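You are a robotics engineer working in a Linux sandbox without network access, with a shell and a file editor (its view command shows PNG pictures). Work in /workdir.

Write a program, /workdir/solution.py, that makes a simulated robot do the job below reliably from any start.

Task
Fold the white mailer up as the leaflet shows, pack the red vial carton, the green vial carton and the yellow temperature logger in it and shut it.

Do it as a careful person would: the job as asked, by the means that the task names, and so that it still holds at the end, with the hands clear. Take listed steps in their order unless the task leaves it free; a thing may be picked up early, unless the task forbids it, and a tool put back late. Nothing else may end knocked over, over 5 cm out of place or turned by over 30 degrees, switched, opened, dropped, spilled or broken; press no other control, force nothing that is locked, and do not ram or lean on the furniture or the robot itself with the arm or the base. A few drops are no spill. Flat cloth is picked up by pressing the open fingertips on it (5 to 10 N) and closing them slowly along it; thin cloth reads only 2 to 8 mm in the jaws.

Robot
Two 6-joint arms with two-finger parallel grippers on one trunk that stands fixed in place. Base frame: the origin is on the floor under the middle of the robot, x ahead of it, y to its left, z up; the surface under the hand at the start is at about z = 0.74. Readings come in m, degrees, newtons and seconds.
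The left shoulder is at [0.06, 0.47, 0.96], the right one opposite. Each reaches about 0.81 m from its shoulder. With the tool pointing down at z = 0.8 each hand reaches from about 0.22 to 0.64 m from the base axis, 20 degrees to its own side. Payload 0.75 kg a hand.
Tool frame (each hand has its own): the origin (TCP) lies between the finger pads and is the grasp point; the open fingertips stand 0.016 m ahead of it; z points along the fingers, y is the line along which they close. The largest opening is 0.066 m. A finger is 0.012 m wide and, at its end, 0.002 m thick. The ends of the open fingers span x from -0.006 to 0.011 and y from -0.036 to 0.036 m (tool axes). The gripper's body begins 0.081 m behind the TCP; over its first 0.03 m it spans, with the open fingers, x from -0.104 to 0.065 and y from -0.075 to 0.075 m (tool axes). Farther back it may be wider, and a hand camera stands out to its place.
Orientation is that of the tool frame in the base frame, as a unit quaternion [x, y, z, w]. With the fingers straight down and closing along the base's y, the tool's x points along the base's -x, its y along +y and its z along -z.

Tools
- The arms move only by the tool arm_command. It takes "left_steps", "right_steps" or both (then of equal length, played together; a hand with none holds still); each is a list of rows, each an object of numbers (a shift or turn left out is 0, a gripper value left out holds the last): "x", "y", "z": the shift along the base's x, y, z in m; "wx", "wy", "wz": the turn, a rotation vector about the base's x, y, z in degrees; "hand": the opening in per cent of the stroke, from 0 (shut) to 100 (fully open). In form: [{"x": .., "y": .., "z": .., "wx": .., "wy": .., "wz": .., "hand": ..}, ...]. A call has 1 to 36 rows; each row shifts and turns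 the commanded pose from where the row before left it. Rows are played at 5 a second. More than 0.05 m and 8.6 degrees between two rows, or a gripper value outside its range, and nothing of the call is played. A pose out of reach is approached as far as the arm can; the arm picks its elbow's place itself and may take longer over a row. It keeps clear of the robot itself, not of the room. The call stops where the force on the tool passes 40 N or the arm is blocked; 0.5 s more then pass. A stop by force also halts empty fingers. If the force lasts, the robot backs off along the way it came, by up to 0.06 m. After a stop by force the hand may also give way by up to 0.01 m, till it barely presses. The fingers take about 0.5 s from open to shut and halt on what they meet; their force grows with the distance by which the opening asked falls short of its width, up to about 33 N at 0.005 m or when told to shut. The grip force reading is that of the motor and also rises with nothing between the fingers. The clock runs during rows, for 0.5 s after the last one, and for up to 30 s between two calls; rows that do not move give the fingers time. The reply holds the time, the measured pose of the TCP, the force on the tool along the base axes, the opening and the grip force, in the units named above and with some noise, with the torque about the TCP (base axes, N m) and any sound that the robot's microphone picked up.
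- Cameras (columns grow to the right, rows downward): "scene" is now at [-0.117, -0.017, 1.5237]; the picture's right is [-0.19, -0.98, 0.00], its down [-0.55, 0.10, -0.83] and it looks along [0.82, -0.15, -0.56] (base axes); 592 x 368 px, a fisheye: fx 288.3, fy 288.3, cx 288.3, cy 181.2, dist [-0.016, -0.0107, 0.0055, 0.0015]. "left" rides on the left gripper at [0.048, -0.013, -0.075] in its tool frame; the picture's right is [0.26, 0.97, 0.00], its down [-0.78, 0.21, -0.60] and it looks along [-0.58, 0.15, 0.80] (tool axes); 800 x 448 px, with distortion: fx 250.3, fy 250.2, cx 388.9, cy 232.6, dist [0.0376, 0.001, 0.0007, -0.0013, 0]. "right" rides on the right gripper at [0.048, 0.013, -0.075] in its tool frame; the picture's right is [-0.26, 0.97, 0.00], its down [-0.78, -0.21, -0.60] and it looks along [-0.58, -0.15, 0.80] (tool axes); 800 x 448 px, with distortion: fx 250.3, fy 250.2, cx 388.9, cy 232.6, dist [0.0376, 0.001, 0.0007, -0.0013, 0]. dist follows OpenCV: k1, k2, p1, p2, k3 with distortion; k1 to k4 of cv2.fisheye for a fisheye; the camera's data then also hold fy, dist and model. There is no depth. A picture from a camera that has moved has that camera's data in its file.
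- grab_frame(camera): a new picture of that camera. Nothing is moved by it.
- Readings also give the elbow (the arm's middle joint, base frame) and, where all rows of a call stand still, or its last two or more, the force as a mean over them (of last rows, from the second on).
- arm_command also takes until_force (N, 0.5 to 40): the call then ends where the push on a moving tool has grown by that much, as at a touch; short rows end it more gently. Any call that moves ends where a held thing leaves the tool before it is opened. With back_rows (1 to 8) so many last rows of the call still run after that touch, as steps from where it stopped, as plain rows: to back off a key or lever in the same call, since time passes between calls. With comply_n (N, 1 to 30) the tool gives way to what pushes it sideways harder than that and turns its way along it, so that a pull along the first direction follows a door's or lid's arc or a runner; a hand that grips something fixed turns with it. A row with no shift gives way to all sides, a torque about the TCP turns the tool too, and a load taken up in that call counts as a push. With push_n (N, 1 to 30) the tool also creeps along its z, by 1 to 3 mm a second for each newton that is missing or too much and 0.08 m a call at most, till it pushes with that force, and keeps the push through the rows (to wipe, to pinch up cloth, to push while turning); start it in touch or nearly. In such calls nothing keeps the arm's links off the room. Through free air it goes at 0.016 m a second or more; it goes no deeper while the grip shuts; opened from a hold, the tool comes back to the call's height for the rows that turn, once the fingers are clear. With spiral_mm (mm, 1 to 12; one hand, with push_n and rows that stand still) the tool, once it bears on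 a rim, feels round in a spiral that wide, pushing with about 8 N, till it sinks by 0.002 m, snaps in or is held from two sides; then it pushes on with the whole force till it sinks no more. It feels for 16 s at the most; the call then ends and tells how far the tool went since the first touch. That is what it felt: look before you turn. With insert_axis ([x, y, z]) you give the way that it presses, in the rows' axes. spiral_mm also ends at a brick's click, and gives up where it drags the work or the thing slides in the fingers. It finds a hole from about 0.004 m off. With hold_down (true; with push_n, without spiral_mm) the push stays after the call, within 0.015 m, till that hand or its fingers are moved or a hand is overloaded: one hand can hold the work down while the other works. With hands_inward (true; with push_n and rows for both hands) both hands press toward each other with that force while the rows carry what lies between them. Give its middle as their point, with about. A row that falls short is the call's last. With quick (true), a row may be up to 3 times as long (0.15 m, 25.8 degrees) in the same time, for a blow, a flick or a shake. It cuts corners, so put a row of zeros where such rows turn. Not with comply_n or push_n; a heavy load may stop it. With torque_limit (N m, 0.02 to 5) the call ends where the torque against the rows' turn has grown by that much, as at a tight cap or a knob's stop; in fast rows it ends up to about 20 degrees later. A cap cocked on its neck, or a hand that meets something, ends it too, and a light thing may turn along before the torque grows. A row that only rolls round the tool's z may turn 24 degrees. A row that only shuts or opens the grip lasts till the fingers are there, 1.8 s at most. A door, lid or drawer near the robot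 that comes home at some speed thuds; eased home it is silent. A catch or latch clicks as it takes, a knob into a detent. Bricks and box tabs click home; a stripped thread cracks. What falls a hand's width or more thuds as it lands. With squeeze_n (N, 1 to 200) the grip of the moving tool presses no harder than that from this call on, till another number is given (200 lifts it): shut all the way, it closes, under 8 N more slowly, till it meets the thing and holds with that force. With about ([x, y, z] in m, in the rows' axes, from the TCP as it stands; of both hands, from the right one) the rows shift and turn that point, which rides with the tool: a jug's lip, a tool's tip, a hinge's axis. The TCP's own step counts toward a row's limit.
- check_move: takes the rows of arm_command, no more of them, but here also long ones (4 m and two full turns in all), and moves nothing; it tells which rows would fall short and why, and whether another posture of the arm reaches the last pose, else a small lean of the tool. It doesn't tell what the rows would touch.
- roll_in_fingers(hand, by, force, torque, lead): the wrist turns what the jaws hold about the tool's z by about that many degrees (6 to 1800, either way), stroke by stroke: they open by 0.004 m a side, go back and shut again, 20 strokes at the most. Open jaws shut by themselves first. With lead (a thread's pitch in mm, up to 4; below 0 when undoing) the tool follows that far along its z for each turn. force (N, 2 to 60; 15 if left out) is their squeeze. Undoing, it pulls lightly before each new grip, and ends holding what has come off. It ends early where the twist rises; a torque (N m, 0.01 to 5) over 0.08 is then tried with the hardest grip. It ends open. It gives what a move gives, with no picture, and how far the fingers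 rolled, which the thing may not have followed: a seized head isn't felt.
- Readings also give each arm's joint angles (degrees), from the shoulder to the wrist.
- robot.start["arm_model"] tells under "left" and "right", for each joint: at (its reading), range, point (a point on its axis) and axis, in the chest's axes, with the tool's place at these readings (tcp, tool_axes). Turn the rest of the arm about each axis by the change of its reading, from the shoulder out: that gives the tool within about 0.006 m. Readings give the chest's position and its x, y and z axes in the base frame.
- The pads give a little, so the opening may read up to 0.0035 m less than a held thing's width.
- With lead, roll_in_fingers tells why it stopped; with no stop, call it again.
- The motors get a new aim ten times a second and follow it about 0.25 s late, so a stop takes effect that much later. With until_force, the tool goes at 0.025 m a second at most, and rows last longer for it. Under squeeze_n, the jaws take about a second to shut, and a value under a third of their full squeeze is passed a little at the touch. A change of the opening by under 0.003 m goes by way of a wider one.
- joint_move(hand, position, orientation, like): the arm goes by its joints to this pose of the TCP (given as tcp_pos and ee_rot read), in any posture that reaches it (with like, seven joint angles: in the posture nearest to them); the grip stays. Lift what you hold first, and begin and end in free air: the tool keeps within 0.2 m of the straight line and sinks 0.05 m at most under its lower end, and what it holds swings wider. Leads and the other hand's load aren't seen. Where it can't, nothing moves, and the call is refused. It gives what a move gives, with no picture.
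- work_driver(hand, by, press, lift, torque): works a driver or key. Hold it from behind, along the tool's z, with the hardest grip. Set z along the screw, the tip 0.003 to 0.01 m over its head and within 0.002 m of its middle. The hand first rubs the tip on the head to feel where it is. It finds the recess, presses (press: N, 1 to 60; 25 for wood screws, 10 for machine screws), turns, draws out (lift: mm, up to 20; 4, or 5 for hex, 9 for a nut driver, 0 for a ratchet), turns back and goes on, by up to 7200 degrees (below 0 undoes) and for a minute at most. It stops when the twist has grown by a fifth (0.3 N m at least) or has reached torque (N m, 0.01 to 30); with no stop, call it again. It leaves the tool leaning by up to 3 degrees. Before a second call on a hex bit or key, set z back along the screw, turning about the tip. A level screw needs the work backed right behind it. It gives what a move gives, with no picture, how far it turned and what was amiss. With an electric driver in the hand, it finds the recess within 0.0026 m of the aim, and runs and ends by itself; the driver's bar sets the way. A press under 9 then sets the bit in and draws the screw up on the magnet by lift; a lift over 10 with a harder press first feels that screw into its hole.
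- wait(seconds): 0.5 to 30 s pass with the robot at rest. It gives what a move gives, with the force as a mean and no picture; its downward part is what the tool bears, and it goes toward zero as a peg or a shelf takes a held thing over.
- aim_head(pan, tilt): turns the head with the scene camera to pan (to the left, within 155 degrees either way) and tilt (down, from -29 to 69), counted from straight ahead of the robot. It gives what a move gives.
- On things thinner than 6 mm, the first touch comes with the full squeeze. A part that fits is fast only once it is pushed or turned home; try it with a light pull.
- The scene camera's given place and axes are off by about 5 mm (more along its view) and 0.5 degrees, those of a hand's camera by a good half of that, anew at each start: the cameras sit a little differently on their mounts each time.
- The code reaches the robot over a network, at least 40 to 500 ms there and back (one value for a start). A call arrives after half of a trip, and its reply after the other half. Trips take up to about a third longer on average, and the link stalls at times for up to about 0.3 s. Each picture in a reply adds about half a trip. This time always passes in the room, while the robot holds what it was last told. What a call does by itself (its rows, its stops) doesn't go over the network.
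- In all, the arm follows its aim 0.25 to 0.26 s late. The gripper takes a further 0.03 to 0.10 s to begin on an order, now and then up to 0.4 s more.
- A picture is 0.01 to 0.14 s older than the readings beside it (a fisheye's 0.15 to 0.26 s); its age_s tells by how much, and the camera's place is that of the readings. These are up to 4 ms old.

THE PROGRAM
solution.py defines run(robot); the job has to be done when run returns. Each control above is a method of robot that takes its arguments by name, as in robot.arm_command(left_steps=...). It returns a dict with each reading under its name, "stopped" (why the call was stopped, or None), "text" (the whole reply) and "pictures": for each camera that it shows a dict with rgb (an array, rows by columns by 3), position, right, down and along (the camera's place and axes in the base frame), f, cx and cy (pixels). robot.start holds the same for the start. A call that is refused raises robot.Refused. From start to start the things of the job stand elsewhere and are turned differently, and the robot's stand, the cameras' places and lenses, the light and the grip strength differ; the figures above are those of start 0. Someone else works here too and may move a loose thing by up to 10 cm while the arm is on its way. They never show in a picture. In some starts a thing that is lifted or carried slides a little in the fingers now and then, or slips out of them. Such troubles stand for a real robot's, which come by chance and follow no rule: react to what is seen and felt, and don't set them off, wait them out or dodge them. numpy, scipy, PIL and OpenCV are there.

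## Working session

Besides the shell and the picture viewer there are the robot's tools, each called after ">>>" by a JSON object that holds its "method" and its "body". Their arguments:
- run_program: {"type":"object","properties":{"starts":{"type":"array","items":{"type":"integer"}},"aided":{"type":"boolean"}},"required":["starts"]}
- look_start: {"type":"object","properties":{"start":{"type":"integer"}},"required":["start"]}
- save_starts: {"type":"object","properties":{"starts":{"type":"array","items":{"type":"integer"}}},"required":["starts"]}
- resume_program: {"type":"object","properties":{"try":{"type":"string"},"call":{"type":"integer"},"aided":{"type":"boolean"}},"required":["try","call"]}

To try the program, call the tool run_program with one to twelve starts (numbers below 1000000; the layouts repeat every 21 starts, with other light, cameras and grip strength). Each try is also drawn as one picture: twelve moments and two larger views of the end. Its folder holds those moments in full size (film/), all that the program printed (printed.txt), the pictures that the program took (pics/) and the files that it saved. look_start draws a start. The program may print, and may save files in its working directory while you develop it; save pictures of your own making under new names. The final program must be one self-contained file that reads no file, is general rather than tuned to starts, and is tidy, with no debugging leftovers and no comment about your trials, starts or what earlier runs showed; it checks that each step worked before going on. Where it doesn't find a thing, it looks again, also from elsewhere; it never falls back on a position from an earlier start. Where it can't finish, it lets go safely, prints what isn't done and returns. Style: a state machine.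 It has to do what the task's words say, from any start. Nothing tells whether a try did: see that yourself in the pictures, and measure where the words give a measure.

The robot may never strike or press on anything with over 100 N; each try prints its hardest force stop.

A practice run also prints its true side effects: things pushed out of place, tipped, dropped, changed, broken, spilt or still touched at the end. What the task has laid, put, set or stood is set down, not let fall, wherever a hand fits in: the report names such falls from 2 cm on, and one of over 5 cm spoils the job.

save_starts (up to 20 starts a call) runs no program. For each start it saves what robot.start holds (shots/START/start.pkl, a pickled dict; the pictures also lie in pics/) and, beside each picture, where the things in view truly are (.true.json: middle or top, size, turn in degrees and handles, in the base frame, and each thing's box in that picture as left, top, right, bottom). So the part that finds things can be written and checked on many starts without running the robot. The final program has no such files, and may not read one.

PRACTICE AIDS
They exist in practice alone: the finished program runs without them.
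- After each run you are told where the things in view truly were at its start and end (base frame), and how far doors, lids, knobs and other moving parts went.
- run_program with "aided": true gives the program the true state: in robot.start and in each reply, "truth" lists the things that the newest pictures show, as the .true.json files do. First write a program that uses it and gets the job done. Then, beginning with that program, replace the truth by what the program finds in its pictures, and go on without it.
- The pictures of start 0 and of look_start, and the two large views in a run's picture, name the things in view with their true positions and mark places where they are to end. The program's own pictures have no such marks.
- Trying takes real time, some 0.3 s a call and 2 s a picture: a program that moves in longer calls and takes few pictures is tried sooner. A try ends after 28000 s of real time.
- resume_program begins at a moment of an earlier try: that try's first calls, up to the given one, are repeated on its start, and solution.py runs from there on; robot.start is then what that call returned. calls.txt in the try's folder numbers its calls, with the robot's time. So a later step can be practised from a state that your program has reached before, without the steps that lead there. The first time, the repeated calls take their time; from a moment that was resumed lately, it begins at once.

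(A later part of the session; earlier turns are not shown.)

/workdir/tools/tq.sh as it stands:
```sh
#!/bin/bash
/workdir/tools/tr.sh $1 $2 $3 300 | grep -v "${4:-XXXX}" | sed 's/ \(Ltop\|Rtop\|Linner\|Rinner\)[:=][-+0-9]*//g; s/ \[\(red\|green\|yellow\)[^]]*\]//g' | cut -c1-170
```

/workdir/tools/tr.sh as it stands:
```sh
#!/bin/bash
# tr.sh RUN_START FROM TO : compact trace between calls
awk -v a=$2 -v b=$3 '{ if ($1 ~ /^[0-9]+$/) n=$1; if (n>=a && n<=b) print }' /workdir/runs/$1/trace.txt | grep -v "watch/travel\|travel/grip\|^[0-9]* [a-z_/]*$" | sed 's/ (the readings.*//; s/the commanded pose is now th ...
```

```bash
cd /workdir; cat dev/moves.py
```

```text
# ---------------------------------------------------------------- holding and sliding the mailer
# Lengths that pass through mm(), and those in the tables of keys, are millimetres in the mailer's frame.

def lower(rig, hand, p, along, closing, width, z):
    """Brings both fingertips down over a point of the card, to a height. Returns their pose for any height."""
    at = lambda z: rig.box @ pose(mm(*p, z), along, closing, UP)
    rig.travel(hand, [at(40) @ shift(0, 0, -0.05), at(40), at(5)], width)
    rig.move({hand: [at(40), at(z)]}, speed=0.08, settle=1)
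    return at


def touch_down(rig, tips):
    """Lowers fingertips (hand -> pose) till they touch, and trims the hands so that they just do at these poses."""
    going = list(tips)
    for depth in (0, 0.003, 0.006):
        rig.move({hand: shift(0, 0, -depth) @ tips[hand] for hand in going}, speed=0.025)
        going = [hand for hand in going if (hand.tip - hand.aimed)[2, 3] < 0.0025 and hand.force[2] < 13]
        if not going:
            break
    for hand, tip in tips.items():
        hand.trim = np.clip(hand.trim + (hand.tip - tip)[2, 3] - 0.001, -0.006, 0.006)


def bear_down(rig, hand, tip, force, speed):
    """Presses on the card, with the reading (which includes the joints' friction) well under the robot's limit."""
    rig.move({hand: tip}, speed=speed, push={hand: -force * UP})
    excess = np.linalg.norm(hand.force) - 24
    if excess > 1:
        rig.follow(hand, [(tip, (min(excess, force) - force) * UP)])


def hold(rig, hand, p, along, closing=None, width=0.03, force=10):
    """Holds the card down at a point with both fingertips."""
    at = lower(rig, hand, p, along, cross(along, UP) if closing is None else closing, width, 13)
    touch_down(rig, {hand: at(5.5)})
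    bear_down(rig, hand, at(5), force, 0.001)


def let_go(rig, hand, away):
    """Stops pressing and draws the hand off."""
    rig.move({hand: hand.aimed})
    lifted = shift(0, 0, 0.008) @ hand.aimed
    rig.move({hand: [lifted, frame(rig.box[:3, :3] @ away) @ lifted]}, speed=0.1)


def stand_inside(rig, hand, v, width):
    """Holds the floor down, with the backs of the fingers as stops for the front and back walls."""
    at = lower(rig, hand, (0, hand.sign * v), (0, -hand.sign * 0.25, -1), (1, 0, 0), 0.04, 20)
    if width > 0.043:
        rig.grip({hand: width})      # while off the floor, which the fingertips would drag along
    rig.move({hand: at(10)}, speed=0.025)
    bear_down(rig, hand, at(5), 13, 0.007)


def leave_inside(rig, hand):
    rig.move({hand: shift(0, 0, 0.002) @ hand.aimed})
    if hand.opening > 0.033:
        rig.grip({hand: 0.03})
    let_go(rig, hand, mm(0, hand.sign * 25, 110))


def on_ridge(rig, box, s, z):
    """Both fingers laid across the top of a side wall; in front of the lid's wing, if that has come down."""
    u = -22 if rig.angles['lid'] < 10 else -38
    return box @ pose(mm(u, s * 76, z + 65), (0, -s * 0.92, -0.39), (1, 0, 0), -UP)


def sliding_hold(rig, hand):
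    """Where a hand presses to slide the mailer: its pose for a pose of the mailer and a height, and its opening."""
    if hand.side in rig.locked:
        return lambda box, z: on_ridge(rig, box, hand.sign, z), 0.025
    spot = mm(-25, hand.sign * 146)
    spot[0] += np.clip(0.27 - apply(rig.box, np.r_[spot, 0])[0], 0, 0.04)      # the gripper keeps off the robot's base
    if rig.angles['back'] < 30:
        spot = apply(inv(rig.box), (max(rig.box[0, 3], 0.27), rig.box[1, 3] + 0.085 * hand.sign, TABLE))[:2]
    return lambda box, z: pose(apply(box, np.r_[spot, z / 1000]), (-0.1, -0.7 * hand.sign, -1), (0, 1, 0)), 0


def slide(rig, goal, holds, drive):
    """Presses both hands, which hover over their holds, on the card and slides the mailer to a goal."""
    start, push = rig.box, {}
    rig.move({h: at(start, 13) for h, at in holds.items()}, speed=0.07, settle=1)
    touch_down(rig, {h: at(start, 5) for h, at in holds.items()})
    rig.move({h: at(start, 4) for h, at in holds.items()}, speed=0.003, push={h: -7 * UP for h in holds})
    for hand, at in holds.items():
        way = unit((at(goal, 0) - at(start, 0))[:3, 3] + 1e-6)
        digging = max(0, way @ hand.tip[:3, 2])      # a finger that is pushed the way it points presses harder
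        push[hand] = drive * way - max(1, 7 - 6 * digging - max(0, hand.force[2] - 19) / 2) * UP
    rig.move({h: at(goal, 4) for h, at in holds.items()}, speed=0.04, push=push)
    rig.box = goal
    rig.move({h: shift(0, 0, 0.003) @ h.tip for h in holds})
    rig.move({h: at(goal, 50) for h, at in holds.items()}, speed=0.1)


# ---------------------------------------------------------------- lifting a flat flap

class Rub:
    """One pad rubbing up the edge of a flat flap, which friction takes along."""

    def __init__(self, rig, hand, u, v, length):
        self.rig, self.hand, self.length = rig, hand, length
        self.hinge, self.out = mm(u, hand.sign * v, 0.6), np.array([0, hand.sign, 0.0])

    def ray(self, degrees):
        return np.cos(np.radians(degrees)) * self.out + np.sin(np.radians(degrees)) * UP

    def at(self, degrees, beyond):
        p = self.hinge + (self.length + beyond) / 1000 * self.ray(degrees)
        return self.rig.box @ pose(p, -0.15 * self.out - UP, UP - self.out, (-1, 0, 0), STROKE)

    def load(self, degrees, lift):
        return self.rig.box[:3, :3] @ (lift * min(1, degrees / 10) * self.ray(degrees + 90) - 7 * self.ray(degrees))

    def come(self):
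        self.rig.travel(self.hand, [shift(0, 0, 0.09) @ self.at(0, 20), self.at(0, 0), self.at(50, 0)], STROKE)

    def stroke(self, steps):
        rig, hand = self.rig, self.hand
        rig.move({hand: shift(0, 0, 0.01) @ self.at(0, 7)}, settle=1)
        touch_down(rig, {hand: self.at(0, 7)})
        rig.follow(hand, steps)
        rig.move({hand: self.at(25, 15)}, speed=0.07)


def rub_ear(rig, wall, hand):
    """Lifts an ear of the front or back wall off the table, far enough for a finger to get under it."""
    rub, down = Rub(rig, hand, FACING[wall] * 84, 90, 49), -1.5 * UP
    at, load = rub.at, lambda degrees: rub.load(degrees, 1.5)
    rub.come()
    for _ in range(2):
        rub.stroke([(at(0, 2), down), (at(0, -2), down), (at(0, -2), load(0) / 2 + down), (at(0, -2), load(0)),
                    (at(22, -3.5), load(22)), (at(45, -5), load(45)),
                    (at(55, -10), load(45) / 2), (at(55, -10), 0 * UP)])
    rig.move({hand: shift(0, 0, 0.09) @ at(0, 20)})


def rub_side(rig, hand):
    """Lifts a side flap off the table, turning it about its innermost crease."""
    rub, down = Rub(rig, hand, 0, 93.2, 131), -2 * UP
    at, load = rub.at, lambda degrees: rub.load(degrees, 2)
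    rub.come()
    rub.stroke([(at(0, 4), down), (at(0, -1), down), (at(0, -1), load(0) / 2 + down), (at(0, -1), load(0) + down / 2)]
               + [(at(45 * t, -1 - 2 * t), load(45 * t) * (1 - t * t / 2)) for t in (0.2, 0.45, 0.72, 1)]
               + [(at(45, -3), 0 * UP)])


# ---------------------------------------------------------------- the front and back walls

def hold_wall(rig, wall, hand):
    hold(rig, hand, (FACING[wall] * 82, hand.sign * 35), (-0.2, -hand.sign * 0.3, -1))


def ear_grip(box, wall, s, degrees):
    """Fingertips on an ear, next to its crease, with the wall at an angle."""
    panel, along = folded(wall, {wall: degrees}), unit((0, -s * 0.72, -0.69))
    normal = unit(cross(panel[:3, 0], along))
    p = apply(panel, mm(FACING[wall] * 103, s * 90, 1.5)) + 0.009 * cross(panel[:3, 0], normal)
    return box @ aim(p, along, normal)


def pinch(rig, hand, what):
    """Shuts the jaws on card."""
    rig.grip({hand: 0})
    if not 0.001 < hand.width < 0.006:
        raise Trouble(f'the {hand.side} hand did not get hold of the {what}')


def pinch_ear(rig, wall, hand):
    """Shuts the jaws on a wall's ear; while the wall lies flat, one finger first slips under the raised ear."""
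    s, f = hand.sign, FACING[wall]

    def under(v, z, width, u=88):
        p = mm(f * u, s * v, z) + width / 2 * unit((0, -s * 0.69, 0.72))
        return rig.box @ frame(p, ear_grip(np.eye(4), wall, s, 0)[:3, :3])

    arc = [ear_grip(rig.box, wall, s, a) for a in np.linspace(rig.angles[wall], 160, 17)]
    if rig.angles[wall] < 30:
        entry = [under(190, 80, STROKE), under(158, 12, STROKE), under(150, 5, STROKE)]
        rig.travel(hand, entry + arc + [arc[15] @ shift(0, 0, -0.1)], STROKE)
        rig.move({hand: entry[1:]}, speed=0.08, settle=1)
        rig.move({hand: [under(130, 5, STROKE), under(120, 12, STROKE)]}, speed=0.04)
        rig.move({hand: under(104, 4, 0.028, 103)}, speed=0.02, opening={hand: 0.028})
        rig.move({hand: arc[0]}, speed=0.008, opening={hand: 0.006})
    else:
        rig.travel(hand, [arc[0] @ shift(0, 0, -0.08)] + arc + [arc[15] @ shift(0, 0, -0.1)], 0.055)
        rig.move({hand: arc[0]}, speed=0.05, settle=1)
    pinch(rig, hand, wall + ' ear')


def lay_wall_over(rig, wall, hand, helper):
    """Turns a wall over toward the floor by its pinched ear, while the helper holds a side flap."""
    hold(rig, helper, (FACING[wall] * -10, helper.sign * 150), (-0.3, hand.sign * 0.55, -0.78))
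    rig.follow(hand, [(ear_grip(rig.box, wall, hand.sign, a), -UP * np.interp(a, (60, 120, 170), (0, 4, 12)))
                      for a in range(6, 151, 6) if a > rig.angles[wall]])
    rig.angles.update({wall: 147, f'{hand.side} {wall} ear': -38, f'{helper.side} {wall} ear': -27})
    let_go(rig, helper, mm(0, helper.sign * 20, 90))


def press_wall(rig, wall, hand, holder):
    """Takes over a wall that the holder has laid over, presses it toward the floor and lets it rise."""
    s, f = hand.sign, FACING[wall]

    def on(degrees, off=0):
        p = apply(folded(wall, {wall: degrees}), mm(f * 108, s * 15, -off))
        return rig.box @ pose(p, (-0.3 * (wall == 'back'), -s * 0.15, -1), (0, 1, 0), (-f, 0, 0))

    away = frame(rig.box[:3, :3] @ mm(f * 45, 0, 20)) @ on(100)
    rig.travel(hand, [shift(0, 0, 0.06) @ on(142), on(142), on(165), on(100), away], 0.02)
    rig.move({hand: on(142, 5)}, speed=0.06)
    rig.follow(hand, [(on(144), -4 * UP), (on(148), -10 * UP)])
    rig.move({holder: holder.tip})
    rig.grip({holder: 0.02})
    rig.move({holder: holder.aimed @ shift(0, 0, -0.1)})
    for a, force in ((153, 14), (157, 17), (160, 19)):
        if np.linalg.norm(hand.force) < 29:
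            rig.follow(hand, [(on(a), -force * UP)] * 2)
    rig.follow(hand, [(on(a), -max(0, a - 135) / 3 * UP) for a in range(155, 99, -8)])
    rig.move({hand: away}, speed=0.06)
    if wall == 'back':
        rig.move({hand: frame(rig.box[:3, :3] @ mm(10, s * 170, 30)) @ away})
    rig.angles.update({wall: 95, f'left {wall} ear': -38, f'right {wall} ear': -38})


def bend_lid_back(rig, hand):
    """Bends the upright lid back, out of the way, by one of its wings."""
    def grip(lid):
        panel, along = folded('lid', {'back': 94, 'lid': lid}), unit((0, -hand.sign * 0.9, -0.43))
        normal = unit(cross(panel[:3, 0], along))
        p = apply(panel, mm(170, hand.sign * 82, 1.5)) + 0.008 * cross(panel[:3, 0], normal)
        return rig.box @ aim(p, along, normal)

    arc, back = [grip(lid) for lid in np.linspace(rig.angles['lid'], -100, 21)], shift(0, 0, -0.085)
    rig.travel(hand, [arc[0] @ back] + arc + [grip(-50) @ back], 0.04)
    rig.move({hand: arc[0]}, speed=0.06, settle=1)
    pinch(rig, hand, 'wing')
    rig.move({hand: arc[1:]}, speed=0.05)
    rig.move({hand: [grip(lid) for lid in range(-95, -49, 5)]}, speed=0.06)
    rig.grip({hand: 0.04})
    rig.move({hand: grip(-50) @ back})
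    rig.angles.update({'back': 89, 'lid': -45, hand.side + ' wing': 8})


# ---------------------------------------------------------------- ears and wings
# One finger stays outside the parent panel while the other goes round the crease and lays the flap flat on it.

def wrap_key(panel, s, u, along, v, inner, outer, force=0):
    """A key for jaws that reach along a panel from its side, their pads so far inside and outside of it."""
    f = np.sign(u)
    tip = panel @ pose(mm(u, s * v, 1.5 + (inner + outer) / 2), (-f * along, -s, 0), UP, camera=(-f, 0, 0))
    return tip, (inner - outer) / 1000, -s * force * panel[:3, 1]


# distance from the crease of the wall, then v, inner pad, outer pad and push
EAR = [(110, 190, -52, -52), (50, 160, -52, -52), (28, 112, -52, -52), (28, 124, -20, -20), (28, 126, 12, -12),
       (28, 111, 34, -12), (28, 88, 40, -10, 3), (28, 74, 38, -8, 6), (28, 67, 29, -6, 6), (28, 68, 14, -5, 2),
       (28, 70, 0, 0), (28, 70, 0, 0), (28, 73, 26, 0), (25, 80, 40, 2), (25, 82, 43, 4), (25, 100, 40, 0),
       (90, 160, 37, -10)]
# v, inner pad, outer pad and push
WING = [(180, -30, -30), (150, -20, -20), (122, -14, -14), (119, 24, -14), (111, 35, -16), (98, 43, -16),
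        (80, 44, -16, 3), (66, 40, -14, 6), (57, 30, -10, 6), (56, 14, -6, 2), (58, 0, 0), (58, 0, 0), (62, 26, 0),
        (72, 44, -2), (78, 50, -2), (100, 50, -4), (160, 45, -12)]


def wrap(rig, hand, keys):
    """Comes in, folds the flap over and leaves."""
    rig.travel(hand, [key[0] for key in keys], 0)
    rig.stroke(hand, keys[1:3], speed=0.08)
    rig.stroke(hand, keys[3:12])
    rig.stroke(hand, keys[12:], speed=0.07)


def fold_ear(rig, wall, hand):
    panel = rig.box @ folded(wall, {wall: np.clip(rig.angles[wall], 87, 93)})
    wrap(rig, hand, [wrap_key(panel, hand.sign, FACING[wall] * (54 + h), 0.49, *key) for h, *key in EAR])
    rig.angles.update({wall: 90, f'{hand.side} {wall} ear': 91})


def fold_wing(rig, hand):
    lid = rig.box @ folded('lid', {'back': 90, 'lid': rig.angles['lid']})
    wrap(rig, hand, [wrap_key(lid, hand.sign, 176, 0.32, *key) for key in WING])
    rig.angles[hand.side + ' wing'] = 91


def lead_tuck(rig, hand, u, far, rest):
    """Pinches the tuck flap from its side at u, and takes the lid and the flap to far angles and back to rest."""
    def grip(lid, tuck):
        panel = folded('tuck', {'back': 90, 'lid': lid, 'tuck': tuck})
        return rig.box @ panel @ pose(mm(u, hand.sign * 58, 1.5), (-0.3, -hand.sign, 0), UP, (-1, 0, 0))

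    out = [grip(*angles) for angles in np.linspace((rig.angles['lid'], rig.angles['tuck']), far, 14)]
    home, back = [grip(*angles) for angles in np.linspace(far, rest, 8)[1:]], shift(0, 0, -0.05)
    rig.travel(hand, [out[0] @ back] + out + home + [home[-1] @ back], 0.03)
    rig.move({hand: out[0]}, speed=0.06, settle=1)
    pinch(rig, hand, 'tuck flap')
    rig.move({hand: out[1:]}, speed=0.05)
    rig.move({hand: home}, speed=0.06)
    rig.grip({hand: 0.03})
    rig.move({hand: home[-1] @ back})
    rig.angles['lid'], rig.angles['tuck'] = rest


# ---------------------------------------------------------------- the side walls

def side_key(box, s, v, z, lean, width):
    """A key with the outer fingertip at (v, z), the hand leaning outward."""
    c, n = np.cos(np.radians(lean)), np.sin(np.radians(lean))
    return box @ pose(mm(0, s * v, z), (0, -s * n, -c), (0, -s * c, n), span=width / 1000), width / 1000, 0 * UP
< truncated lines 311-323 >
...0, 12, 59, 66), (176, 22, 59, 66), (162, 42, 57, 66),
        (140, 60, 54, 66), (116, 70, 50, 66), (150, 58, 52, 66), (215, 62, 52, 66), (240, 70, 52, 0)]
SWEEP = [(230, 24, 50, 0), (180, 28, 50, 0), (158, 55, 50, 0), (128, 75, 45, 0), (97, 82, 42, 0)]
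ROLL = [(30, 12, 42), (60, 17, 42), (90, 23, 38), (120, 32, 27), (145, 40, 14)]
SQUEEZE = [(98, 26, -4, 34), (98, 14, -4, 38), (98, 14, -4, 29), (97.5, 17, -4, 14), (92, 18, -4, 0)]
RESWEEP = [(210, 40, 68, 66), (140, 26, 68, 66), (116, 39, 64, 66), (98, 46, 55, 66)]


def locked_angles(side):
    angles = {'outer': 90, 'top': 80, 'inner': 100, 'front ear': 90, 'back ear': 90}
    return {f'{side} {name}': angle for name, angle in angles.items()}


def side_keys(rig, hand):
    lift, sweep, squeeze = ([side_key(rig.box, hand.sign, *key) for key in keys] for keys in (LIFT, SWEEP, SQUEEZE))
    return lift, sweep, [roll_key(rig.box, hand.sign, *key) for key in ROLL], squeeze


def lift_side(rig, hand):
    """Slips a finger under a side flap that stands off the table and creases the outer wall."""
    lift, sweep, roll, squeeze = side_keys(rig, hand)
    rig.travel(hand, [key[0] for key in lift + sweep + roll + squeeze], STROKE)
    rig.move({hand: lift[1][0]}, settle=1)
    rig.stroke(hand, lift[2:7], speed=0.05)
    rig.stroke(hand, lift[7:], speed=0.08)
    rig.angles[hand.side + ' outer'] = 32


def roll_side(rig, hand):
    """Stands the outer wall up, rolls the inner wall over the ears and draws its tabs into the floor."""
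    lift, sweep, roll, squeeze = side_keys(rig, hand)
    sweep = lift[-1:] + sweep
    if rig.angles[hand.side + ' top'] > 25:      # a flap rolled before yields at its ridge, so is pushed below it
        sweep, roll = [side_key(rig.box, hand.sign, *key) for key in RESWEEP], roll[2:]
    rig.travel(hand, [key[0] for key in sweep + roll + squeeze], sweep[0][1])
    rig.stroke(hand, sweep[1:], speed=0.06)
    rig.angles.update({f'{hand.side} {name}': a for name, a in (('outer', 50), ('top', 56), ('inner', 40))})
    for _ in range(2):
        rig.stroke(hand, roll[:-1])
        rig.stroke(hand, roll[-1:] + squeeze[:2])
        rig.stroke(hand, squeeze[2:])
        rig.grip({hand: 0})
        rig.grip({hand: 0}, squeeze_n=12)
        for z, force in ((15, 5), (13, 8), (12, 10)):
            rig.follow(hand, [(side_key(rig.box, hand.sign, 92, z, -4, 0)[0], -force * UP)] * 2)
            if 'click' in rig.heard:
                break
        rig.move({hand: shift(0, 0, 0.004) @ hand.tip})
        rig.grip({hand: 0.024}, squeeze_n=200)
        if 'click' in rig.heard:
            break
        roll = roll[-3:]
        rig.stroke(hand, squeeze[:1] + roll[::-1], speed=0.06)
    rig.move({hand: side_key(rig.box, hand.sign, 102, 100, 0, 24)[0]})
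    rig.angles.update(locked_angles(hand.side))


# ---------------------------------------------------------------- shutting the lid

def hold_ridge(rig, hand):
    """Presses on the top of a side wall, where the fingers also stop the lid's wing."""
    at = lambda z: on_ridge(rig, rig.box, hand.sign, z)
    rig.travel(hand, [at(30) @ shift(0, 0, -0.05), at(30), at(5)], 0.025)
    rig.move({hand: [at(20), at(6)]}, speed=0.08, settle=2)
    rig.move({hand: at(4)}, speed=0.004, push={hand: -8 * UP})


def leave_ridge(rig, hand):
    rig.move({hand: hand.aimed})
    rig.move({hand: shift(0, 0, 0.003) @ hand.aimed})
    rig.move({hand: frame(rig.box[:3, :3] @ mm(-5, hand.sign * 60, 20)) @ hand.aimed})


def back_up(rig, hand):
    """Lays the back of a finger against the back wall, as a stop."""
    for slant in (0.45, 0.38, 0.3):
        along = (-slant, -hand.sign * 0.75, -0.48)
        at = lambda u, z: rig.box @ pose(mm(u, hand.sign * 24, z), along, cross(along, UP), -UP)
        if hand.can_follow([at(85, 80), at(68, 42), at(58, 42)]):
            break
    rig.travel(hand, [at(85, 80), at(68, 42), at(58, 42)], 0)
    rig.move({hand: at(68, 42)}, speed=0.08, settle=2)
    rig.move({hand: at(60, 42)}, speed=0.02)


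def lid_key(box, s, lid, tuck, d, a, off, lean):
    """A key with the front fingertip on the tuck flap and the rear one off the lid's top, d and a from their crease."""
    along = unit((lean, -s * 0.825, -0.565))
    panels = [folded(name, {'back': 90, 'lid': lid, 'tuck': tuck}) for name in ('tuck', 'lid')]
    tips = contacts = np.array([apply(panels[0], mm(221.5 + d, -s * 10, 0)), apply(panels[1], mm(221.5 - a, 0, -off))])
    across = np.zeros(3)
    for _ in range(4):
        tips = contacts - [0.0053 * abs(across @ panel[:3, 2]) * panel[:3, 2] for panel in panels]
        tips[1, 1] -= (tips[1] - tips[0]) @ along / along[1]
        across = cross(unit(tips[1] - tips[0]), along)
    width = np.linalg.norm(tips[1] - tips[0])
    return box @ pose(tips[0], along, tips[1] - tips[0], (0, s, 0), span=width), width, 0 * UP


# The arguments of lid_key.
RAISE = [(-45, 52, 27, -26, 25, -0.05), (-40, 72, 26, -18, 27, -0.05), (-25, 77, 25, -8, 24, -0.05),
         (-10, 79, 25, 8, 18, -0.05), (5, 80, 25, 20, 10, -0.05), (18, 80, 26, 26, 5, -0.05)]
CATCH = [(24, 82, 31, 28, 5, -0.05), (24, 92, 35, 30, 6, 0), (22, 105, 35, 30, 4, 0), (18, 116, 34, 30, 0, 0)]
ENTER = [(30, 117, 34, 30, 0, 0.05), (42, 118, 34, 31, 0, 0.15), (54, 119, 33, 32, 0, 0.25), (66, 119, 32, 33, 0, 0.3)]
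SEAT = [(69, 102, 22, 33, 0, 0.3), (76, 60, 20, 33, 0, 0.2), (84, 30, 24, 30, 0, 0.15), (92, 15, 28, 28, 0, 0.1)]


def lid_keys(rig, hand, table):
    return [lid_key(rig.box, hand.sign, *key) for key in table]


def catch_tuck(rig, hand):
    """Presses on the tuck flap till the lid is up against the helper, then folds the flap in between the fingers."""
    lid, tuck = rig.angles['lid'], rig.angles['tuck']
    keys = lid_keys(rig, hand, [(lid, tuck, *RAISE[0][2:])] + [key for key in RAISE[1:] if key[0] > lid] + CATCH)
    tips = [key[0] for key in keys + lid_keys(rig, hand, ENTER + SEAT)]
    rig.travel(hand, [shift(0.02, 0, 0.04) @ tips[0]] + tips + off_lid(tips[-1]), keys[0][1])
    rig.move({hand: shift(0.012, 0, 0.004) @ tips[0]}, settle=1)
    rig.stroke(hand, keys[:-len(CATCH)])
    rig.stroke(hand, keys[-len(CATCH):])
    rig.angles.update(lid=26, tuck=108)


def off_lid(tip):
    """The way on which the fingers leave the lid: out to the side, in case it springs up again."""
    return [shift(0, 0, 0.02) @ tip, shift(0, 0, 0.02) @ tip @ shift(0, 0, -0.14)]


def seat_lid(rig, hand):
    """Swings the caught tuck flap in behind the front wall and presses the lid down."""
    rig.stroke(hand, lid_keys(rig, hand, [key for key in ENTER[:-1] if key[0] > rig.angles['lid'] - 5] + ENTER[-1:]))
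    rig.stroke(hand, lid_keys(rig, hand, SEAT))
    short = (hand.tip - hand.aimed)[2, 3]
    rig.move({hand: off_lid(shift(0, 0, max(0, short)) @ hand.aimed)})
    rig.angles.update({'lid': 91, 'tuck': 89} if short < 0.012 else {'lid': 65, 'tuck': 105})


def press_lid(rig, hand):
    """Presses home a lid whose tuck flap is behind the front wall."""
    def on(lid, off=0):
        p = apply(folded('lid', {'back': 90, 'lid': lid}), mm(205, 0, -off))
        return rig.box @ pose(p, (0, -hand.sign * 0.825, -0.565), (1, 0, 0), (0, hand.sign, 0))

    angles = np.linspace(rig.angles['lid'], 92, 10)
    rig.travel(hand, [on(angles[0], 45), on(angles[0]), on(92)] + off_lid(on(92)), 0)
    rig.move({hand: on(angles[0], 8)}, speed=0.06, settle=1)
    rig.follow(hand, [(on(lid), -3 * UP) for lid in angles])
    if (hand.tip - hand.aimed)[2, 3] > 0.01:
        raise Trouble('the lid does not go down')
    rig.move({hand: off_lid(hand.aimed)})
    rig.angles.update(lid=91, tuck=89)


# ---------------------------------------------------------------- carrying the things

# How a hand may lean on a thing, the best way first: roll in degrees, and pitch as a slope.
LEANS = [(0, 0.25), (0, 0), (0, 0.5), (12, 0.25), (22, 0.25), (30, 0.25), (0, 0.9), (20, 0.6), (35, 0.6)]


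def grip_on(place, item, end, roll, pitch):
    """Fingertips across a thing that lies at a place, the camera toward one of its ends."""
    return (place @ turn(UP, end) @ shift(0, 0, max(item.size[2] / 2, item.size[2] - 0.013)) @ turn((1, 0, 0), roll)
            @ pose((0, 0, 0), (pitch, 0, -1), (0, 1, 0), camera=(1, 0, 0)))


def off_thing(tip):
    """The way on which the fingers leave a thing that they have set down."""
    return [shift(0, 0, 0.025) @ tip, shift(0, 0, 0.045) @ tip, shift(0, 0, 0.055) @ tip @ shift(0, 0, -0.03)]


def route_of(rig, hand, item, start, way):
    """The fingertips' route that takes a thing from a place along a way, leaning as needed to keep clear; or None."""
    packing = in_mailer(rig, way[-1][:3, 3])      # there the camera is on the lid's side, and the hand leans off it
    others = cKDTree(np.vstack([other.points() for other in rig.items
                                if other is not item and other.pose is not None and not other.packed] + [UP * 9]))
    for roll, pitch in LEANS:
        options = []
        for end, other, side, swing in product((0, 180), (0,) if packing else (0, 180), {roll, -roll}, (0, 180)):
            grasp = grip_on(start, item, end, side, pitch)
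            places = [grip_on(place, item, other, 0, pitch) for place in way]
            lifted = shift(0, 0, (way[0] - start)[2, 3]) @ grasp
            if swing and gap(lifted, places[0])[1] < 120:      # a wide turn may go either way round
                continue
            middle = blend(lifted, places[0], 0.5)
            route = [grasp @ shift(0, 0, -0.07), grasp, lifted, turn(UP, swing, middle[:3, 3]) @ middle, *places]
            balls = [gripper_balls(tip @ inv(TIP), item.size[1] + 0.02) for tip in route]
            near = min((others.query(centres)[0] - radii).min() for centres, radii in balls)
            if min(room_for(*ball) for ball in balls) > 0.004 and (pitch == 0.25 or not packing):
                try:
                    q = hand.posture_for(route + off_thing(route[-1]))
                except Trouble:
                    continue
                cost = gap(grasp, route[-1])[1] + swing / 4 + 10 * np.abs(q - hand.q).sum() - 2e4 * min(near, 0.005)
                options.append((cost, len(options), route))
        if options:
            return min(options)[2]
    return None


def descend(rig, hand, goal, up):
    """Lowers a hand to a pose, the last bit in steps. Where it touches, it backs off and tells how far short it is."""
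    rig.move({hand: frame(0.022 * up) @ goal}, speed=0.07, settle=2)
    for height in (0.01, 0.005, 0):
        rig.move({hand: frame(height * up) @ goal}, speed=0.04)
        short = (hand.tip - goal)[:3, 3] @ up
        if short > height + 0.0025 and hand.force[2] > 12:
            rig.move({hand: frame((short + 0.002) * up) @ goal})
            return short
    return 0


def drag_route(hand, item):
    """Fingertip poses to look at a thing, on the middle of its top (a button lies near one end), and drawn out."""
    top = np.maximum(item.pose[:3, 3], (0.17, -1, TABLE + item.size[2] + 0.001))
    veer = np.clip(15 * (top[1] - 0.32), 0, 1)      # away from the bench
    on = pose(top, (-1.35, veer, -1), UP, camera=(0, hand.sign, 0))
    return [shift(0.06, -0.05 * veer, 0.06) @ on, on, shift(0.28 - top[0], min(0, 0.32 - top[1]), 0) @ on]


def draw_out(rig, hand, item):
    """Drags a thing away from the robot's base."""
    rig.travel(hand, drag_route(hand, item), 0.04)
    sure = any(sight_item(rig, item, hand) for _ in range(3))
    over, on, drawn = drag_route(hand, item)
    if sure and gap(hand.tip, over)[0] < 0.04:
        rig.grip({hand: 0})
        rig.move({hand: shift(0.004, 0, 0.011) @ on}, speed=0.07, settle=2)
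        touch_down(rig, {hand: shift(0, 0, 0.001) @ on})
        bear_down(rig, hand, on, 7, 0.003)
        rig.move({hand: drawn}, speed=0.04, push={hand: hand.push})
        rig.move({hand: [shift(0, 0, 0.02) @ drawn, shift(0.02, 0, 0.07) @ drawn]})
        item.pose = drawn @ inv(on) @ item.pose


def pick_up(rig, hand, item, way):
    """Grips a thing, after a last look at it from just above. Returns the route on which to carry it."""
    opening, sure = item.size[1] + (0.012 if in_mailer(rig, item.pose[:3, 3]) else 0.02), False
    for _ in range(5):
        route = route_of(rig, hand, item, item.pose, way)
        if route is None:
            raise Trouble(f'the {hand.side} hand cannot reach the {item.name}')
        distance, angle = gap(hand.tip, route[0])
        if sure and distance < 0.03 and angle < 30 and hand.trace(route, hand.q) is not None:
            break
        rig.travel(hand, route, opening)
        sure = sight_item(rig, item, hand)
    else:
        raise Trouble(f'the {item.name} is not seen clearly')
    _, grasp, *route = route
    if descend(rig, hand, grasp, -grasp[:3, 2]) and hand.tip[2, 3] > TABLE + 0.018:      # lower, it is the table
        raise Trouble(f'the fingers do not get round the {item.name}')
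    rig.grip({hand: 0}, squeeze_n=15)
    rig.load = hand, item, grasp, max(tip[2, 3] for tip in route)
    check_load(rig)
    return route


def check_load(rig):
    """Checks that the jaws are as far apart as the carried thing is wide."""
    hand, item = rig.load[:2]
    if not -0.005 < hand.width - item.size[1] < 0.004:
        raise Trouble(f'the {item.name} is not held properly')


def set_free(rig):
    """Opens the jaws just enough to leave the thing that they hold, and lifts them off it."""
    hand, rig.load = rig.load[0], None
    rig.grip({hand: min(STROKE, hand.width + 0.0055)}, squeeze_n=200)
    clear, *away = off_thing(hand.aimed)
    rig.move({hand: clear}, speed=0.05)
    rig.move({hand: away})


def carry(rig, hand, item, way):
    """Takes a thing along a way and sets it down at its end."""
    *over, end = pick_up(rig, hand, item, way)
    rig.move({hand: over})
    check_load(rig)
    short = descend(rig, hand, end, UP)
    check_load(rig)
    if short > 0.012:
        raise Trouble(f'the {item.name} meets something on its way down')
    set_free(rig)
    item.pose = way[-1]


def put_back(rig):
    """Takes the thing that a hand holds back to where it was gripped."""
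    hand, _, grasp, top = rig.load
    if gap(hand.tip, grasp)[0] > 0.02:
        rig.move({hand: [shift(0, 0, top - tip[2, 3]) @ tip for tip in (hand.tip, grasp)]}, speed=0.08)
        descend(rig, hand, grasp, UP)
    set_free(rig)


def make_room(rig, hand, v):
    """Goes down at v between the cartons with shut jaws, and opens them to push the cartons apart."""
    at = lambda v, z: rig.box @ pose(mm(5, v, z), (0.25, 0, -1), (0, 1, 0), camera=(1, 0, 0))
    rig.travel(hand, [at(v, 90), at(v, 10)] + off_thing(at(0, 10)), 0)
    rig.move({hand: at(v, 55)}, settle=1)
    if descend(rig, hand, at(v, 16), UP) > 0.012:
        raise Trouble('the fingers do not get between the cartons')
    rig.stroke(hand, [(at(1, 20), 0.044, 0 * UP)], speed=0.02)
    rig.grip({hand: 0.025})
    rig.move({hand: off_thing(hand.aimed)})
```

```bash
cd /workdir; bash tools/tq.sh 108_start109 485 556 "watch\|travel\|back_off"
```

```text
487 raise_flap/lift_side R 1,-223,40 off 1,-0,-0 F -8,-1,6 w65.8
488 raise_flap/lift_side R 1,-98,92 off 1,-3,-3 F 0,-4,-6 w65.9 Router=66
489 raise_flap/lift_side R -0,-241,70 off -0,-1,-0 F 3,2,4 w0.1
  #36 q0.89 box 385,-41,-3 moved -0,1,-0 Router=30 ERR 1,1,0.2 
493 lock_side/roll_side L -1,40,4 off -0,2,-1 F -7,6,24 w40.0 R 0,-99,79 off 0,-2,-3 F -9,-6,4 w0.1 Router=84
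494 lock_side/roll_side R 6,-76,58 off 6,0,14 F -13,-16,22 w41.2 Router=90
<495> lock_side/roll_side stopped in row 3 (right hand): the force on the tool passed its limit at 40 N
495 lock_side/roll_side R 7,-73,60 off 7,6,48 F 2,-1,11 w43.0
!! stopped in row 3 (right hand): the force on the tool passed its limit at 40 N
== right side @495 t675
  #37 q0.76 box 391,2,-6 moved 4,43,-3 front=94 back=88 lid=-45 tuck=-1 Lfe=78 Lbe=9 Louter=-0 Lwing=10 Rfe=106 Rbe=115 Router=47 Rwing=3 ERR 0,0,0.3 Lfe:-12 Lbe:-81 Lwin
513 stand_inside/lower L -2,38,18 off -2,0,-2 F 2,-2,4 w39.9
514 lower/settle L -2,40,16 off -2,2,-4 F -8,11,2 w39.9
515 take_hold/stand_inside L -3,39,6 off -3,1,-4 F -5,6,4 w39.9
516 stand_inside/bear_down L -3,39,4 off -3,1,-1 F -7,6,26 w39.7
  #38 q0.88 box 391,2,-6 moved 0,1,-0  ERR 0,1,0.1 Lfe:-11 Rbe:+25 Lbe:-81 Lwing:+7 Rfe:+16
522 lock_side/roll_side L -3,38,4 off -2,1,-1 F -4,4,25 w39.7 R -1,-81,70 off -1,-2,-3 F -2,-2,-6 w66.1 Router=84
523 lock_side/roll_side R 3,-75,56 off 3,2,12 F -15,-20,19 w42.2 Router=90
<524> lock_side/roll_side stopped in row 3 (right hand): the force on the tool passed its limit at 40 N
524 lock_side/roll_side L -2,39,4 off -1,2,-1 F -2,4,2 w39.8 R 5,-73,57 off 5,6,45 F 5,3,6 w47.6 Router=88
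!! stopped in row 3 (right hand): the force on the tool passed its limit at 40 N
== right side @524 t718
  #39 q0.83 box 400,41,-9 moved 5,40,-3 front=93 back=87 lid=-43 tuck=-1 Lfe=1 Lbe=82 Louter=1 Lwing=18 Rfe=106 Rbe=111 Router=60 Rwing=-1 ERR 0,-1,0.2 Lfe:-88 Lbe:-8 Lwi
542 stand_inside/lower L -2,37,18 off -2,-1,-2 F 1,-1,5 w39.9
543 lower/settle L -1,39,17 off -1,1,-3 F 8,-8,-3 w39.9
544 take_hold/stand_inside L -2,39,7 off -2,1,-3 F 0,-2,4 w39.9
545 stand_inside/bear_down L -2,40,4 off -2,2,-1 F 2,-4,29 w39.9
546 stand_inside/bear_down L -2,40,4 off -2,2,-1 F -8,4,18 w39.9
  #40 q0.91 box 400,41,-9 moved 0,-0,0  ERR 1,-1,0.5 Lfe:-88 Rbe:+20 Lbe:-8 Lwing:+15 Rfe:+17
552 lock_side/roll_side R 2,-98,79 off 2,-1,-3 F -7,-9,3 w0.2 Router=74
553 lock_side/roll_side R 3,-64,76 off 3,13,31 F -12,-13,26 w40.4 back=91 Rbe=138 Router=85
<554> lock_side/roll_side stopped in row 7 (right hand): the force on the tool passed its limit at 40 N
554 lock_side/roll_side L -2,40,4 off -2,2,-1 F -0,1,4 w39.9 R 3,-60,67 off 3,19,54 F 7,11,5 w34.7 Rbe=140 Router=89 front=91
!! stopped in row 7 (right hand): the force on the tool passed its limit at 40 N
== right side @554 t765
```

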